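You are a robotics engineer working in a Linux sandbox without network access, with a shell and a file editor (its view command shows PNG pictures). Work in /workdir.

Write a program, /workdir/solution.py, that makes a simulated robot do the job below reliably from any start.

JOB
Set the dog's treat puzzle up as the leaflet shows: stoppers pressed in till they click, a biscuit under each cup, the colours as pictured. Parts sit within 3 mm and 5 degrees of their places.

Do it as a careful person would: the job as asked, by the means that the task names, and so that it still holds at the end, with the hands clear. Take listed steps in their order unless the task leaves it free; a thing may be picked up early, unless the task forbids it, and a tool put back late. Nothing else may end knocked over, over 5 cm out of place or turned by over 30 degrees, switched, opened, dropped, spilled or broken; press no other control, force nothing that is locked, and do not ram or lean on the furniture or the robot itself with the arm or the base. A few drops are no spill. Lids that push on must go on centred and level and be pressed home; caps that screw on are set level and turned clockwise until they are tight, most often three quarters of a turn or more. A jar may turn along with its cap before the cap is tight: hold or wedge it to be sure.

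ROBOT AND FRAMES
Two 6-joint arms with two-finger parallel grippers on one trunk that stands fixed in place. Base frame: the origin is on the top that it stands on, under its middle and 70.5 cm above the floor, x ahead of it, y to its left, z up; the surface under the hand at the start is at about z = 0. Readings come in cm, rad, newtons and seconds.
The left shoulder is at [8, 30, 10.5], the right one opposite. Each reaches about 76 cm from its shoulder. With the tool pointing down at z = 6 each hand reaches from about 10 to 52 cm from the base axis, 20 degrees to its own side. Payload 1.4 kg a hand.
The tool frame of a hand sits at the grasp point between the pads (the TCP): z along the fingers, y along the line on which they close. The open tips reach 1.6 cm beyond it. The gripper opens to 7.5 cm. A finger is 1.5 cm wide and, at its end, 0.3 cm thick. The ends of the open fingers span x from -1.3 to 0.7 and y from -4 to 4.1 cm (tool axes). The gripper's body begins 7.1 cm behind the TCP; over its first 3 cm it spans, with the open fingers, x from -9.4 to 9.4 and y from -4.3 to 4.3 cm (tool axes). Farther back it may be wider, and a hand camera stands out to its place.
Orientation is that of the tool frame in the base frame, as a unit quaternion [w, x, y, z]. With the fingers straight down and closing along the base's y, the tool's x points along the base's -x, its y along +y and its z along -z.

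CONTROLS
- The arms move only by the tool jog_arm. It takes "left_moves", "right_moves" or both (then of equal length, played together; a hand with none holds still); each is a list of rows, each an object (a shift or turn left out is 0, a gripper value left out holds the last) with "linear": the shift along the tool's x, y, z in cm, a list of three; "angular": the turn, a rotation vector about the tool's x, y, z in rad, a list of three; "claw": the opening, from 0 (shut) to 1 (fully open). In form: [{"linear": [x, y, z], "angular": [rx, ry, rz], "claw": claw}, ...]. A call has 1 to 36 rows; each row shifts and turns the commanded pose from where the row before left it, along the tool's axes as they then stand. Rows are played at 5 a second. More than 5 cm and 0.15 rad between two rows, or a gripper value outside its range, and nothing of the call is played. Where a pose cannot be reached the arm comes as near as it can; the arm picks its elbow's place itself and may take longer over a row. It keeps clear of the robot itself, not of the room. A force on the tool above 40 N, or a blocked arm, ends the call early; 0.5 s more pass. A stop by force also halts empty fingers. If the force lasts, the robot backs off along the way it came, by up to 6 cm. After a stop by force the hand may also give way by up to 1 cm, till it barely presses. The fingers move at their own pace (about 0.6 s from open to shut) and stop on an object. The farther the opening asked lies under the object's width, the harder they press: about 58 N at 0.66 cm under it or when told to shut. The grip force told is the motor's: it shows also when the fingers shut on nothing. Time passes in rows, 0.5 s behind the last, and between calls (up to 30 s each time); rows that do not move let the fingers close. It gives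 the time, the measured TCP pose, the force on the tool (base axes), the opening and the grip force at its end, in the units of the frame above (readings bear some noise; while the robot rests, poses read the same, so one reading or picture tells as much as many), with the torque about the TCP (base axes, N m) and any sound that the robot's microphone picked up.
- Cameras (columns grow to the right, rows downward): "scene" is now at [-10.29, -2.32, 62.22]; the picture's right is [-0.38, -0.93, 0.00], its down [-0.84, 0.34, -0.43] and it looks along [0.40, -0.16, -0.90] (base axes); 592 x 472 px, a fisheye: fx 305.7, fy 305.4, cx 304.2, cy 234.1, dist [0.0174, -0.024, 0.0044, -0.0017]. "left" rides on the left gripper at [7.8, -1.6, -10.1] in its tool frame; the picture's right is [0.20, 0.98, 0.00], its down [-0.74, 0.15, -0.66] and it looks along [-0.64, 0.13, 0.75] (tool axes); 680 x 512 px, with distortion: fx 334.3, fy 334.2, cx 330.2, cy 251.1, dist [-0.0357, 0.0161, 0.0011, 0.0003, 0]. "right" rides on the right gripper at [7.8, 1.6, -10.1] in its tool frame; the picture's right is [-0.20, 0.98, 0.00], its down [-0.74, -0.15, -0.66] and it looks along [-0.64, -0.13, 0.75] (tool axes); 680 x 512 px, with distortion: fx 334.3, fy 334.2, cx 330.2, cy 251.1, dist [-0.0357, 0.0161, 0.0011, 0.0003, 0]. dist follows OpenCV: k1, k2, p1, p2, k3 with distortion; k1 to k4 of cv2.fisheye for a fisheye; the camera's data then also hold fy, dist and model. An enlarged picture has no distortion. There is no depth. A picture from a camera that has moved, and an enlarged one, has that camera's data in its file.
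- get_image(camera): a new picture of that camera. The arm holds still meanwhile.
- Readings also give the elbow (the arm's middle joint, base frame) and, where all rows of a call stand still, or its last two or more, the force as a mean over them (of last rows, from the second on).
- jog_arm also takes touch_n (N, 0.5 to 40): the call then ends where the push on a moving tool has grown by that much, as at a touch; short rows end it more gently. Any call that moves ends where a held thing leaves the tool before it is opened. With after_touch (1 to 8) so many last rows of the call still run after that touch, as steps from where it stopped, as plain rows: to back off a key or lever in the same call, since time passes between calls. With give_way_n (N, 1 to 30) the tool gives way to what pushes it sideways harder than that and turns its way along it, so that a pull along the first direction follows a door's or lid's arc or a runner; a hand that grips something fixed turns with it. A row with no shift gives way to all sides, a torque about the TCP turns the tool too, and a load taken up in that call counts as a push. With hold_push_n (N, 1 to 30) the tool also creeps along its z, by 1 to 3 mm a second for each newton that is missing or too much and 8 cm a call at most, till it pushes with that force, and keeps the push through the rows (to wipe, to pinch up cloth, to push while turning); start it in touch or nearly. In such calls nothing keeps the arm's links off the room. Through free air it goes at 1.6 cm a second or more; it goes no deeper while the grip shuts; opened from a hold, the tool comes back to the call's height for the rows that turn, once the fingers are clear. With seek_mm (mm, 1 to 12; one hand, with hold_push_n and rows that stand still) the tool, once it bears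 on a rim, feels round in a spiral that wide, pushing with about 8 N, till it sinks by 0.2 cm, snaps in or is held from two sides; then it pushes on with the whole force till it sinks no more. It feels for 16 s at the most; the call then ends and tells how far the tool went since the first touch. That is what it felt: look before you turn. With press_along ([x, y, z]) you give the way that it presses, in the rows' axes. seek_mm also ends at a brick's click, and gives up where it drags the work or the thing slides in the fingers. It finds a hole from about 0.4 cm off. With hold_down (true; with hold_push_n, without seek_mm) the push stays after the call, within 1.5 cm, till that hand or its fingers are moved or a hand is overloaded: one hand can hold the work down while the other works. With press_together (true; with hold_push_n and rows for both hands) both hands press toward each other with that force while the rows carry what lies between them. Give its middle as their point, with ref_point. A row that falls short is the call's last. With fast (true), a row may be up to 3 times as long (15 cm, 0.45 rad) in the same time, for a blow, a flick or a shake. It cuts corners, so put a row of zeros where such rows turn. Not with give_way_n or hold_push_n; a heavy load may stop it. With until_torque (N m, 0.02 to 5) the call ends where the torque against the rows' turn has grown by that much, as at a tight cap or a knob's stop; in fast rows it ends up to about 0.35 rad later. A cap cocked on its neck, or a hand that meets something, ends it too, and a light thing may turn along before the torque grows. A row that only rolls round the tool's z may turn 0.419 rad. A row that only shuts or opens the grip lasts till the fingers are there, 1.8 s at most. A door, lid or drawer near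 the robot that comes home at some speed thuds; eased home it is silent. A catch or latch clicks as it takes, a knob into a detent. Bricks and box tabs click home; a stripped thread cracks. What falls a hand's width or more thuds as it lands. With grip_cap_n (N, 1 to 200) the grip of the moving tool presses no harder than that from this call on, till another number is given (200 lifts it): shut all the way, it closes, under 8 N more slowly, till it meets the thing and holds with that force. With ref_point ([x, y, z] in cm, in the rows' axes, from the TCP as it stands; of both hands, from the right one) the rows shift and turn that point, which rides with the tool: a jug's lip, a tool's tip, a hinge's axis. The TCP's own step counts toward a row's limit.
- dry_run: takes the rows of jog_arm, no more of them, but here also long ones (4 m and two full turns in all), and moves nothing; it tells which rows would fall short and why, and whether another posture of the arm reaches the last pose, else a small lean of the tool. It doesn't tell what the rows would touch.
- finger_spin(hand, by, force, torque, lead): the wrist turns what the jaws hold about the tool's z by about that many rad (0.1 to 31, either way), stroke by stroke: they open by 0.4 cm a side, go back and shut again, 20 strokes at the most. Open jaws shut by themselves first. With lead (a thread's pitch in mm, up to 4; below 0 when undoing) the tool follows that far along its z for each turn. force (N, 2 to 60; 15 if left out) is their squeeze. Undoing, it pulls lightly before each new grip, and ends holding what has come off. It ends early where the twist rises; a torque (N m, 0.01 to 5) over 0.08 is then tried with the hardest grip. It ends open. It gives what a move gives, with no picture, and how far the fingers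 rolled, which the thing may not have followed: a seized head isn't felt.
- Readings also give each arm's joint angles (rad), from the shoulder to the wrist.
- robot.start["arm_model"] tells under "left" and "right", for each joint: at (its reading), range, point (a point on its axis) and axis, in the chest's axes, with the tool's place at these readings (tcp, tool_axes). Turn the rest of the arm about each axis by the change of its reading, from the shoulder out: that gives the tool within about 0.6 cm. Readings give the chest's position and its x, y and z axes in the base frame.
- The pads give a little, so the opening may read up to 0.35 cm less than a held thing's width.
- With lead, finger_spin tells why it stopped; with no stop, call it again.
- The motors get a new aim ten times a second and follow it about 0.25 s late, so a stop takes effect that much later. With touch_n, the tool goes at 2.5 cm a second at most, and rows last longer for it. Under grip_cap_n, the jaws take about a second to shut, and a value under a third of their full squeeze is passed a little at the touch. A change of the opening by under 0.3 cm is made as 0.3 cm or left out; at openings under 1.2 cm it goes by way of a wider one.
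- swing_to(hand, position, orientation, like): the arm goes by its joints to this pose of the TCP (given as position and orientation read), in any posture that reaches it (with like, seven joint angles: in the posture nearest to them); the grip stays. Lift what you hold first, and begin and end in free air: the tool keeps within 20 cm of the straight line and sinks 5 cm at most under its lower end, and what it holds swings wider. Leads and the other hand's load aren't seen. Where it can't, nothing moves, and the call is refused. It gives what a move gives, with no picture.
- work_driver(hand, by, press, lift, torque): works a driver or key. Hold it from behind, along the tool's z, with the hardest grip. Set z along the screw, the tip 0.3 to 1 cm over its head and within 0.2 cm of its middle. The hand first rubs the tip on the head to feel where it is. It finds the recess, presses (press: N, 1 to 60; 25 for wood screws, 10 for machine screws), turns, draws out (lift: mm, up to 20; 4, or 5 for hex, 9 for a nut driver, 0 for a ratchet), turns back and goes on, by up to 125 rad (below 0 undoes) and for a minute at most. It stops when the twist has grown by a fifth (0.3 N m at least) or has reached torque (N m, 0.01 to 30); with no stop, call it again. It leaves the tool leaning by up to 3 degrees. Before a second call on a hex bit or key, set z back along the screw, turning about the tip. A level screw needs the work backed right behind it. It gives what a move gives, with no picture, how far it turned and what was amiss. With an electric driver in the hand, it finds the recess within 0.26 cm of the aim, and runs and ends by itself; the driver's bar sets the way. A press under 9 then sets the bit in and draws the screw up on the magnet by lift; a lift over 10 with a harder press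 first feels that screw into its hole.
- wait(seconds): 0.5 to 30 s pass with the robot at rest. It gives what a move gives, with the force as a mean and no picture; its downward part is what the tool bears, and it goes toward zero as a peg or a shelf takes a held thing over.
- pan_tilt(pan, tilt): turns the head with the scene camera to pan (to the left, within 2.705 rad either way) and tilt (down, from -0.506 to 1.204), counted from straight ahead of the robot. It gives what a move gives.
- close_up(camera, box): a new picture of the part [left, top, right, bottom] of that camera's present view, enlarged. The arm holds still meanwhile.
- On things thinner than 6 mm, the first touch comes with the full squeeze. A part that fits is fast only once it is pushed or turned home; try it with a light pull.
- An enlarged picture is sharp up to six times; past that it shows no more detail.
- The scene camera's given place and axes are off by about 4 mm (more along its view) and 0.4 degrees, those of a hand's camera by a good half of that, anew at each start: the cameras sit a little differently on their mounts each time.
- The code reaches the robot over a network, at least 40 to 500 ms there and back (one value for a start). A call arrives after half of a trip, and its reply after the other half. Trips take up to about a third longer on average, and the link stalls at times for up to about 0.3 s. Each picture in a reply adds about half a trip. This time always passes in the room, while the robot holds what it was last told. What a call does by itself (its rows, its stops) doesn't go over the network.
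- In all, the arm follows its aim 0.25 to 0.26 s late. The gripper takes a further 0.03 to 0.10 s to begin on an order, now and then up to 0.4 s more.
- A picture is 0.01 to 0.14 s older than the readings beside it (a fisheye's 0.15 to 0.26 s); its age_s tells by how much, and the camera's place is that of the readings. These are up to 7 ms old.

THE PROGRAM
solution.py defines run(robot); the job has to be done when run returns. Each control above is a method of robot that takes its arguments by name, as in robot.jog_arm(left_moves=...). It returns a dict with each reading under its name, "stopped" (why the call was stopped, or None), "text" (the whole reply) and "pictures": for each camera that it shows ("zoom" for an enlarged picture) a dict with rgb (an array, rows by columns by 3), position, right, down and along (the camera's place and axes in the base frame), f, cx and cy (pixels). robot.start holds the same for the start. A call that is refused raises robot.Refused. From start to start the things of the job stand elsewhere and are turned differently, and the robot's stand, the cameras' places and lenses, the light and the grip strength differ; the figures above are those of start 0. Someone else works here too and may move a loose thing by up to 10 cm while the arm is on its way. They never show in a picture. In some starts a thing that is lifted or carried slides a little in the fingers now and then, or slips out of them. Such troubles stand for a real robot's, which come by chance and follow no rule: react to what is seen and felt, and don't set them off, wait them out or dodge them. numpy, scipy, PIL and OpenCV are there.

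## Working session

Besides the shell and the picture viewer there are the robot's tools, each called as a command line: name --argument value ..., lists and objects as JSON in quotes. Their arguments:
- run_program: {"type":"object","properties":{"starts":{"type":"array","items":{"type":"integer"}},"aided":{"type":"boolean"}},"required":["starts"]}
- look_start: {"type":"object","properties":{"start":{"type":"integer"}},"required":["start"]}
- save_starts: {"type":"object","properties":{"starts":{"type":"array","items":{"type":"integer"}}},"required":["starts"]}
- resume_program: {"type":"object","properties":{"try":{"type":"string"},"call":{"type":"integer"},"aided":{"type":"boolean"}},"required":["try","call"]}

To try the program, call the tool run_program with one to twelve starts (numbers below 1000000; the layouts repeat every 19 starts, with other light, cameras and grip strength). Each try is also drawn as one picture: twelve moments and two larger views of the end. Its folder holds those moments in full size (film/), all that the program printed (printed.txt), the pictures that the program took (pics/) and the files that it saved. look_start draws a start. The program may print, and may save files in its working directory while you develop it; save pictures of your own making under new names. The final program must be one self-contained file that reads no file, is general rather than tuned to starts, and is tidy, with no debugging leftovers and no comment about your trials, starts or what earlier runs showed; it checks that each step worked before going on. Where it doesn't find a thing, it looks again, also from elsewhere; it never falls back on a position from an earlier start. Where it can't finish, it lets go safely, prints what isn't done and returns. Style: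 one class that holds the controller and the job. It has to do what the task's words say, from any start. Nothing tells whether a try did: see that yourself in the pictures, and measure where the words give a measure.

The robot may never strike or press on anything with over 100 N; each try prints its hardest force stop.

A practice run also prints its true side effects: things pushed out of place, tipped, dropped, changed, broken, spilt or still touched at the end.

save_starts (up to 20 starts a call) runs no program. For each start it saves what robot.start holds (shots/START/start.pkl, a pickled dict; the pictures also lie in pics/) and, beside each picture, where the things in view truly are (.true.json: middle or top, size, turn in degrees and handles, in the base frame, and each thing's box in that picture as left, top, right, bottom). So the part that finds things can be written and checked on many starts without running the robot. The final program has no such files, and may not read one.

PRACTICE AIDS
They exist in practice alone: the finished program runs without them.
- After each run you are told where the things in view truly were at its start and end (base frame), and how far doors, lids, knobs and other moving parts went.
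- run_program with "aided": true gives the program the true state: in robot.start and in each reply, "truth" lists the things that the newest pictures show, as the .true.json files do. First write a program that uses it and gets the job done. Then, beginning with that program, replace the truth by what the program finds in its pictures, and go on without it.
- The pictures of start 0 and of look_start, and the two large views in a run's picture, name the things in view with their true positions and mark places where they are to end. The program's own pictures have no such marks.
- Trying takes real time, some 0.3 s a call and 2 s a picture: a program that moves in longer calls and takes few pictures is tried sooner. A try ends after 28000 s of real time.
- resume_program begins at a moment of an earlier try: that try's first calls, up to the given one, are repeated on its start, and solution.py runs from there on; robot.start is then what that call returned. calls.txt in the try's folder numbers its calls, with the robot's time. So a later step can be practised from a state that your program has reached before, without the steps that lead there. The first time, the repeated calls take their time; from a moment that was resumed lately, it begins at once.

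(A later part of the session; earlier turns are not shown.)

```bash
        """The arm and the grasp, if any, with which a part is best stood up or brought into the open."""
        spots, options = self.free_spots(item), []
        for arm in self.arms:
            for grasp in holds_on(item, arm.side):
                grasp.feasible, extra = None, grasp.cost + abs(arm.points[0, 1] - item.T[1, 3]) / 30 + self.whim() / 2
                options += [(cost + extra, arm, grasp, T) for cost, T in releases(item.kind, grasp, arm.side)]
        failed = set()
        for _, arm, grasp, T in sorted(options, key=lambda option: option[0]):
            if grasp.feasible is None:
                grasp.feasible = self.can_take(arm, item, grasp)
            tool = T @ grasp.T
            posture = arm.name, round(tool[2, 0], 1), round(tool[2, 3])
            if grasp.feasible and posture not in failed:
                if self.place_for(arm, item, grasp, T, spots) is not None:
                    return arm, grasp
                failed.add(posture)
        return None

    def plan(self, item, seat):
        plan = tilt(item.T) < 25 and self.plan_direct(item, seat) or self.plan_detour(item)
        if not plan:
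            raise RuntimeError(f"neither arm can take the {item.kind.name}")
        return plan

    # ------------------------------------------------------------ handling

    @staticmethod
    def standoff(kind, T, tool):
        """The pose, drawn back along the fingers, at which their tips are well above the part."""
        top = carry(T, kind.points)[:, 2].max()
        return tool @ shift(z=-(top + 4.5 - tool[2, 3]) / max(-tool[2, 2], 0.75))

    def approach(self, kind, seat):
        """Brings a hand over a loose part, and follows the part if someone has moved it."""
        for _ in range(5):
            items = [item for item in self.loose if item.kind is kind]
            if not items:
                break
            item = min(items, key=lambda item: (not item.fallen, distance(item.T, self.board.T @ seat)))
            arm, grasp = self.plan(item, seat)
            self.use(arm)
            self.travel(arm, self.standoff(kind, item.T, item.T @ grasp.T), grasp.width + 2)
            planned, view = item.T, self.look(arm)
            if not self.track(view, item, 1.2):
                self.forget(item)
                self.doubts.append(item)
                self.collect([view], item.fallen, planned[:2, 3:] + (-13, 13))
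                if len(items) > sum(other.kind is kind for other in self.loose):
                    break
            elif distance(planned, item.T) < 2 and angle(planned, item.T) < 12:
                return arm, item, grasp
        raise RuntimeError(f"no {kind.name} is to be seen where one was expected")

    def close_on(self, arm, kind, width):
        """Shuts the fingers on a part.

        Even a capped grip meets a thing with a jolt. So the fingers take only their smallest step onto a
        brittle part, from a millimetre nearer each time, till they feel it.
        """
        if kind.force:
            self.set_gap(arm, 0, grip_cap_n=kind.force)
            return
        for gap in width + np.array([0.25, 0.15, 0.05, -0.05]):
            rows = [row for step in (0.8, 0, -0.19) for row in ({"claw": (gap + step) / 7.5}, {})]
            self.jog(arm, rows + [{}], grip_cap_n=200)
            if arm.squeeze > FELT:
                return

    def take(self, arm, item, grasp):
        kind = item.kind
        self.move(arm, self.standoff(kind, item.T, item.T @ grasp.T), 0.5)
        self.move(arm, item.T @ grasp.T @ shift(z=-1.8), 0.5, touch_n=12)
        before = item.T
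        if not self.track(self.look(arm), item, 0.5) and not item.fallen or distance(before, item.T) > 1:
            raise RuntimeError(f"the {kind.name} has moved")
        self.move(arm, item.T @ grasp.T, 0.15, touch_n=10)
        self.close_on(arm, kind, grasp.width)
        if abs(arm.gap - grasp.width) > 0.6 or arm.squeeze < FELT:
            raise RuntimeError(f"the fingers missed the {kind.name}")
        self.forget(item)
        grip = inverse(tool_at(arm)) @ item.T
        item.taken = item.grip = shift(y=-carry(grip, carry(grasp.T, PAD))[1]) @ grip
        item.width, arm.held = grasp.width, item
        self.move(arm, shift(z=3) @ tool_at(arm), 1.0, pace=1.0)
        self.measure_held(arm, self.look(arm))

    def let_go(self, arm, opening):
        width, arm.held = arm.held.width, None
        self.set_gap(arm, width + opening)

    def set_down(self, arm):
        """Sets the held part down at a free spot, standing if the grip allows it."""
        item = arm.held
        grasp, spots = SimpleNamespace(T=inverse(item.grip), width=item.width), self.free_spots(item)
        options = sorted(releases(item.kind, grasp, arm.side), key=lambda option: option[0])
        goals = (self.place_for(arm, item, grasp, T, spots) for _, T in options)
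        goal = next((goal for goal in goals if goal is not None), None)
        if goal is None:
            goal = shift(*item.T[:2, 3], 1.5) @ resting(item.kind, pose(item.T[:3, :3]))
        self.travel(arm, shift(z=2 + slack(item)) @ goal @ grasp.T)
        with suppress(RuntimeError):
            self.measure_held(arm, self.look(arm))
        self.bring(arm, goal, 1.2, touch_n=10)
        self.move(arm, goal @ inverse(item.grip), 0.25, pace=0.5, touch_n=6)
        self.let_go(arm, 1.0)
        self.set_gap(arm, item.width + 2.5)
        self.move(arm, tool_at(arm) @ shift(z=-4), 1.5)
        self.drop = arm, *goal[:2, 3]

    def measure(self, arm, seat, reach=0.6):
        """The poses of the held part and of its seat, from one picture."""
        view = self.look(arm)
        held = self.measure_held(arm, view)
        return held, self.measure_seat(view, arm.held.kind, seat, [(arm.held.kind, held)], reach)

    def bring(self, arm, goal, height, **options):
        """Moves the held part, in one go, to a height straight above a pose."""
        return self.move(arm, shift(z=height) @ goal @ inverse(arm.held.grip), np.inf, **options)

    @staticmethod
    def offset(arm, goal):
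        """How far the held part is beside a pose and above it."""
        x, y, z = (tool_at(arm) @ arm.held.grip - goal)[:3, 3]
        return np.hypot(x, y), z

    def align(self, arm, seat):
        """Brings the held part just above its seat and returns the seat's pose.

        Coming down in small steps keeps the joints' friction on one side, so that corrections take effect.
        """
        entry = arm.held.kind.entry
        for _ in range(5):
            held, goal = self.measure(arm, seat)
            beside, above = self.offset(arm, goal)
            if beside < 0.4 and above < entry + 1.5 and angle(held, goal) < 2:
                break
            self.bring(arm, goal, entry + 1.0)
        for _ in range(8):
            beside, above = self.offset(arm, goal)
            if beside < 0.08 and above < entry + 0.55:
                break
            self.bring(arm, goal, max(above - 0.5, min(above, entry + 0.35), entry + 0.15))
        return goal

    def press(self, arm, goal):
        """Pushes the held part ever harder till it is home or clicks, and takes the push off again.

        The uprights lean over under the least sideways force, so the push has to be truly vertical.
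        """
        def is_home(margin):
            return self.clicked if kind is STOPPER else self.offset(arm, goal)[1] < margin

        kind, force, self.clicked = arm.held.kind, 0, False
        path = glide(arm, arm.q, goal @ inverse(arm.held.grip), 0.4)
        rest, step = path[-1], yielding(arm, path[-1], goal[:3, 3])
        reply = self.jog(arm, rows_along(arm, path), **({} if kind is STOPPER else {"touch_n": 6}))
        while force < kind.push and not is_home(0.15) and not reply["stopped"]:
            reply = self.jog(arm, rows_along(arm, [rest + step * (force + more) for more in range(5)]))
            force += 4
        home = is_home(0.5 if kind is BISCUIT else 0.27)
        if force:
            self.jog(arm, rows_along(arm, [rest + step * less for less in range(force, -1, -2)]))
        return home or is_home(0.15)

    def lower(self, arm, seat):
        """Lowers the held part into its seat and tells whether it has gone home."""
        goal = self.align(arm, seat)
        if self.press(arm, goal):
            return True
        self.move(arm, shift(z=arm.held.kind.entry + 1.2 - self.offset(arm, goal)[1]) @ tool_at(arm), 0.5)
        return False

    def put(self, arm, seat):
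        """Carries the held part to its seat, puts it in and checks that it stays there."""
        item, kind, goal = arm.held, arm.held.kind, self.board.T @ seat
        grasp = SimpleNamespace(T=inverse(item.grip), width=item.width)
        _, twist = self.best_turn(arm, kind, goal, grasp, 0.8, kind.hover, self.things(self.board), False)
        if twist is None:
            raise RuntimeError(f"the {kind.name} has turned in the fingers")
        self.travel(arm, shift(z=kind.hover) @ goal @ twist @ grasp.T, descend=False)
        _, goal = self.measure(arm, seat, 1.2)
        self.travel(arm, shift(z=kind.hover) @ goal @ twist @ inverse(item.grip))
        if not any(self.lower(arm, seat @ twist @ shift(x=aside)) for aside in (0, 0, 0.2, -0.2, 0)):
            raise RuntimeError(f"the {kind.name} does not go in")
        self.let_go(arm, 0.8)
        self.move(arm, self.standoff(kind, self.board.T @ seat, tool_at(arm)), 1.5)
        self.placed.append(SimpleNamespace(kind=kind, seat=seat, hangs=seat))
        if self.misplaced(self.look(arm), self.placed[-1]):
            self.placed.pop()
            self.drop = arm, *goal[:2, 3]
            raise RuntimeError(f"the {kind.name} has not stayed in its place")

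    # ------------------------------------------------------------ the steps

    def prepare(self):
        """Reads the leaflet, finds everything and calibrates the arms."""
        for arm in self.arms:
            self.rise(arm)
        self.find_board()
        cups = self.read_leaflet()
        self.steps = [(UPRIGHT, seat) for seat in MORTISES] + [(BOTTLE, seat) for seat in CRADLES]
        self.steps += [(STOPPER, seat @ MOUTH) for seat in CRADLES] + [(BISCUIT, seat) for seat in HOLLOWS[::-1]]
        self.steps += list(zip(cups, WELLS))[::-1]
        self.survey(False)
        for _ in range(3):
            before = self.board.T
            try:
                for arm in self.arms:
                    self.calibrate(arm)
            except RuntimeError as setback:
                print(f"Setback: {setback}")
                before = None
            self.find_board()
            if before is not None and distance(before, self.board.T) < 0.3 and angle(before, self.board.T) < 1:
                self.hunt(False)
                self.sure = True
                return
        raise RuntimeError("the arms could not be calibrated")

    def undone(self):
        return [(kind, seat) for kind, seat in self.steps if not any(item.seat is seat for item in self.placed)]

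    def clear_hands(self):
        for arm in self.arms:
            if arm.held:
                self.set_down(arm)
            elif not arm.parked:
                self.set_gap(arm, arm.gap + 1)
                self.rise(arm)
        self.use(None)

    def recover(self):
        """Gets the hands clear and finds everything anew."""
        self.clear_hands()
        self.inspect()
        self.survey(True)
        self.hunt(True)
        self.sure = True

    def advance(self):
        """Does the next step or, where its part has to be stood up first, takes that part up."""
        kind, seat = self.undone()[0]
        arm, item, grasp = self.approach(kind, seat)
        self.take(arm, item, grasp)
        if grasp.direct:
            self.put(arm, seat)
            self.tries, self.doubts, self.drop = 0, [], None

    def build(self):
        self.prepare()
        for _ in range(len(self.steps) + 3 * PATIENCE):
            try:
                self.tries += 1
                if self.tries > 1:
                    self.recover()
                elif not self.undone():
                    self.inspect()
                if not self.undone():
                    return
                self.advance()
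            except (RuntimeError, self.robot.Refused) as setback:
                print(f"Setback: {setback}")
                self.sure = False
            if self.tries >= PATIENCE:
                break
        raise RuntimeError("too many setbacks")

    def run(self):
        try:
            self.build()
            print("The puzzle is set up.")
        except (RuntimeError, self.robot.Refused) as reason:
            with suppress(RuntimeError, self.robot.Refused):
                self.clear_hands()
            names = [kind.name for kind, _ in self.undone()] if self.steps else ["all parts"]
            print(f"Given up: {reason}. Not in place: {', '.join(names) or 'nothing that is known'}.")


def run(robot):
    TreatPuzzle(robot).run()
E
python3 - <<'E'
import sys; sys.path.insert(0,'/workdir')
from ed import *
sub('src/a_geom.py',('from functools','from contextlib import suppress\nfrom functools'))
open('/workdir/src/c_arm.py','a').write('''PROBE = post(0, 0, 0.5, 2)[0]
BOUNDS = [(shape([stack((0, *outline), (25, *outline), step=2)]), np.eye(4))  # beyond them stand things of no concern
          for outline in ((49, 60, -70, 60), (15, 60, -70, -59))]
''')
E
./build.sh final; cat layouts.py
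```

```text
1584 solution.py
"""True layouts of the 19 starts, and a job object set up with them."""
import sys,glob,json,pickle; sys.path.insert(0,'/workdir')
from refit import *
from types import SimpleNamespace as NS
def truth(n):
    out=[]
    for f in glob.glob(f'/workdir/shots/{n}/pics/*.true.json'):
        for t in json.load(open(f))['things']:
            if not any(t['name']==o['name'] and t['centre']==o['centre'] for o in out): out.append(t)
    return out
def frame(t): return C.level((*t['centre'][:2],0),t['yaw']+90)
def make(n,cls=None):
    S=pickle.load(open(f'/workdir/shots/{n}/start.pkl','rb'))
    job=(cls or C.TreatPuzzle)(NS(start=S)); T=truth(n); by=lambda s:[t for t in T if t['name']==s]
    job.board=NS(kind=C.BOARD,T=frame(by('puzzle board')[0]))
    lf=by('treat puzzle leaflet'); job.leaflet=NS(kind=C.LEAFLET,T=frame(lf[0])@C.shift(-9.5,0,0)) if lf else None
    ut=by('upright tray'); tt=by('treat tray')
    if ut: U=frame(ut[0])
    else: U=frame(max(by('puzzle upright'),key=lambda t:t['centre'][1]))@C.shift(-5.2,-7.5,0)
    L=[]
    for y in 7.5,0,-7.5: L.append((C.UPRIGHT,U@C.shift(5.2,y,0.5)))
    for y in 6.2,-6.2: L.append((C.BOTTLE,U@C.shift(-4.8,y,7.06)))
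    for s,k in ('dog biscuit',[C.BISCUIT]*3),('hiding cup',[C.CUPS[0],C.CUPS[1],C.CUPS[2]]),('bottle stopper',[C.STOPPER]*2):
        for t,kk in zip(by(s),k): L.append((kk,C.level((*t['centre'][:2],0.4))))
    job.loose=[NS(kind=k,T=T) for k,T in L]
    return job
if __name__=='__main__':
    for n in range(19):
        T=truth(n); j=make(n)
        print(n,len(j.loose),j.board.T[:2,3],round(C.heading(j.board.T)),[(t['name'][:7],t['centre'][:2],t['yaw']+90) for t in T if 'tray' in t['name'] or 'leaf' in t['name']])
```

```bash
cd /workdir && ls && wc -l src/* && cat build.sh && cat src/z_dev.py
```

```text
build.sh
dev.py
ed.py
kin.py
layouts.py
lg.sh
pics
refit.py
resume.py
runs
shapefit.py
shots
show.py
sm.sh
solution.py
src
start0
tmp
util.py
view.py
vis.py
  515 src/a_geom.py
  150 src/b_parts.py
  193 src/c_arm.py
  726 src/d_job.py
  160 src/z_dev.py
 1744 total
#!/bin/sh
cd /workdir
cat src/a_geom.py src/b_parts.py src/c_arm.py src/d_job.py > tmp/core.py
if [ "$1" = final ]; then cp tmp/core.py solution.py; else cat tmp/core.py src/z_dev.py > solution.py; fi
python3 -m py_compile solution.py && wc -l solution.py; rm -rf __pycache__


# ======== development only
import pickle, time, traceback
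from PIL import Image
np.set_printoptions(precision=2, suppress=True, linewidth=200)
LOG = open("log.txt", "w")
STATE = SimpleNamespace(calls=0, fits=[], rgb={}, t=0.0, quiet=False, pics=[], draw={}, replies=[])


def log(*a):
    print(f"[{STATE.calls}]", *a, file=LOG, flush=True)


def D6(d):
    return np.r_[d[:3], np.degrees(d[3:])]


class Proxy:
    def __init__(self, robot):
        self._r, self.start, self.Refused = robot, robot.start, robot.Refused

    def __getattr__(self, name):
        def call(**kw):
            STATE.calls += 1
            r = getattr(self._r, name)(**kw)
            STATE.replies.append((STATE.calls, name, kw, {k: v for k, v in r.items() if k not in ("pictures", "text")}))
            if r.get("pictures"):
                STATE.pics.append(STATE.calls)
            if name == "jog_arm":
                h = "left" if "left_moves" in kw else "right"
                extra = [l for l in r["text"].split("\n") if not l.startswith(("left_", "right_", "time_s", "chest", "head", "left joints", "right joints"))]
                log("jog", h, len(kw[h + "_moves"]), {k: v for k, v in kw.items() if "moves" not in k and k != "press_along"}, "t", r["time_s"], "P", r[h + "_position"], "F", r[h + "_ft_force"], "gap", r[h + "_finger_gap"], r[h + "_gripper_force"], *[e[:100 if e.startswith("stopped") else 300] for e in extra], *["KEY:" + k[:30] for k in r if not k.startswith(("left", "right", "chest", "head", "time")) and k not in ("text", "stopped", "pictures")])
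            return r
        return call


_make_view, _fit = make_view, fit


def make_view(picture):
    v = _make_view(picture)
    v.n = STATE.calls
    v.pic = {k: x for k, x in picture.items() if k != "rgb"}
    return v


def fit(view, part, guess, spread, reach, others=(), starts=None, pivot=None, tries=1):
    r = _fit(view, part, guess, spread, reach, others, starts, pivot, tries)
    views, start = [view], starts[0] if starts and len(starts) < 5 else None
    name = getattr(part, "name", "fingers")
    if not STATE.quiet:
        if r.share > 0.3 or pivot is not None or tries == 5: log("  fit", name, "share %.2f sight %.2f" % (r.share, r.sight), "col %.2f" % (colour_match(views[0], part, r.T, others) if part.colours else 0), "at", r.T[:3, 3], "yaw %.1f tilt %.1f" % (heading(r.T), tilt(r.T)), "d", D6(difference(guess if start is None else start, r.T)))
        for v in views:
            s, o, _ = visible_edges(part, r.T, v.T[:3, 3])
            k = in_sight(v, carry(r.T, s[:, :3]), others); s, o = s[k], o[k]
            STATE.draw.setdefault(v.n, []).append((project(v, carry(r.T, s[:, :3])).astype(np.float32), o, r.share))
        STATE.fits.append(dict(views=[(v.n, v.T, [(float(h.solids[2].corners[:, 1].min() * 2), T) for h, T in v.hiders]) for v in views], part=name, nsolids=len(part.solids), starts=starts, tries=tries, guess=guess, spread=spread, reach=reach, start=start, pivot=pivot, T=r.T, share=r.share,
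                               others=[(getattr(k, "name", None), T) for k, T in others]))
    return r


STATES, RESUME = {}, None
KINDS = {k.name: k for k in KIT}


class Dev(TreatPuzzle):
    def prepare(self):
        if not RESUME:
            return super().prepare()
        s = RESUME
        for arm, a in zip(self.arms, s["arms"]):
            vars(arm).update(a)
        self.note(self.first)
        self.head_mount = s["head"]
        self.board, self.leaflet = SimpleNamespace(kind=BOARD, T=s["board"]), SimpleNamespace(kind=LEAFLET, T=s["leaflet"])
        self.steps = [(KINDS[n], seat) for n, seat in s["steps"]]
        self.loose = [SimpleNamespace(kind=KINDS[n], T=T) for n, T in s["loose"]]
        self.placed = [SimpleNamespace(kind=self.steps[i][0], seat=self.steps[i][1]) for i in s["placed"]]

    def fit_in(self, kind, seat):
        start = dict(self.robot.start)
        start["pictures"] = {k: {**p, "rgb": np.zeros_like(p["rgb"])} for k, p in start["pictures"].items()}
        STATE.start = getattr(STATE, "start", start)
        STATES[STATE.calls] = dict(
            calls=STATE.calls, start=STATE.start, head=self.head_mount, board=self.board.T, leaflet=self.leaflet.T,
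            arms=[dict(offsets=a.offsets, base=a.base, mount=a.mount, parked=a.parked) for a in self.arms],
            steps=[(k.name, s) for k, s in self.steps], loose=[(i.kind.name, i.T) for i in self.loose],
            placed=[next(n for n, (k, s) in enumerate(self.steps) if k is i.kind and s is i.seat) for i in self.placed])
        log("STEP", kind.name, seat[:3, 3])
        super().fit_in(kind, seat)

    def confirm(self, view, kind, seat):
        T, goal = super().confirm(view, kind, seat)
        log("CONFIRM", kind.name, D6(difference(goal, T)))
        return T, goal

    def offset(self, arm, goal):
        o = super().offset(arm, goal)
        if o != getattr(STATE, "o", None):
            log("  OFFSET %.2f %.2f" % o, D6(difference(goal, tool_at(arm) @ arm.held.grip)))
        STATE.o = o
        return o

    def measure_held(self, arm, view):
        STATE.quiet, taken = True, arm.held.taken
        try:
            T = super().measure_held(arm, view)
        finally:
            STATE.quiet = False
        fit_held(view, arm.held.kind, tool_at(arm), [arm.held.grip], self.things())
        if arm.held.taken is not taken:
            D = inverse(taken) @ arm.held.taken
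            log("SLID", arm.held.kind.name, D[:3, 3], np.degrees(rotvec(D)))
        return T

    def calibrate(self, arm):
        super().calibrate(arm)
        log("calibrated", arm.name, np.degrees(arm.offsets), arm.base, (inverse(arm.read_mount) @ arm.mount)[:3, 3])

    def plan(self, item, seat):
        t = time.time()
        arm, grasp = super().plan(item, seat)
        T = item.T @ grasp.T
        log("PLAN", item.kind.name, item.T[:3, 3], arm.name, "yaw %.0f lean %.0f" % (wrap(heading(T) + 180), 180 - tilt(T)), "%.1fs" % (time.time() - t))
        return arm, grasp

    def measure(self, arm, seat):
        held, goal = super().measure(arm, seat)
        log("MEASURE", arm.held.kind.name, "off", D6(difference(goal, held)), "grip", D6(difference(arm.held.taken, arm.held.grip)))
        return held, goal


_print = print


def print(*a, **k):
    _print(*a, **k)
    if "file" not in k:
        log("PRINT", *a)


def run(robot):
    t = time.time()
    try:
        proxy = Proxy(robot)
        if RESUME:
            proxy.start = RESUME["start"]
            STATE.calls = RESUME["calls"]
        job = Dev(proxy)
        job.first = robot.start
        job.build()
    except Exception:
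        log(traceback.format_exc())
        print(traceback.format_exc()[-200:])
    finally:
        print("calls", STATE.calls, "real %.0f s, cpu %.0f s" % (time.time() - t, time.process_time()))
        pickle.dump((STATE.fits, STATE.draw, STATE.pics), open("fits.pkl", "wb"))
        pickle.dump(STATE.replies, open("replies.pkl", "wb"))
        pickle.dump(STATES, open("states.pkl", "wb"))
```

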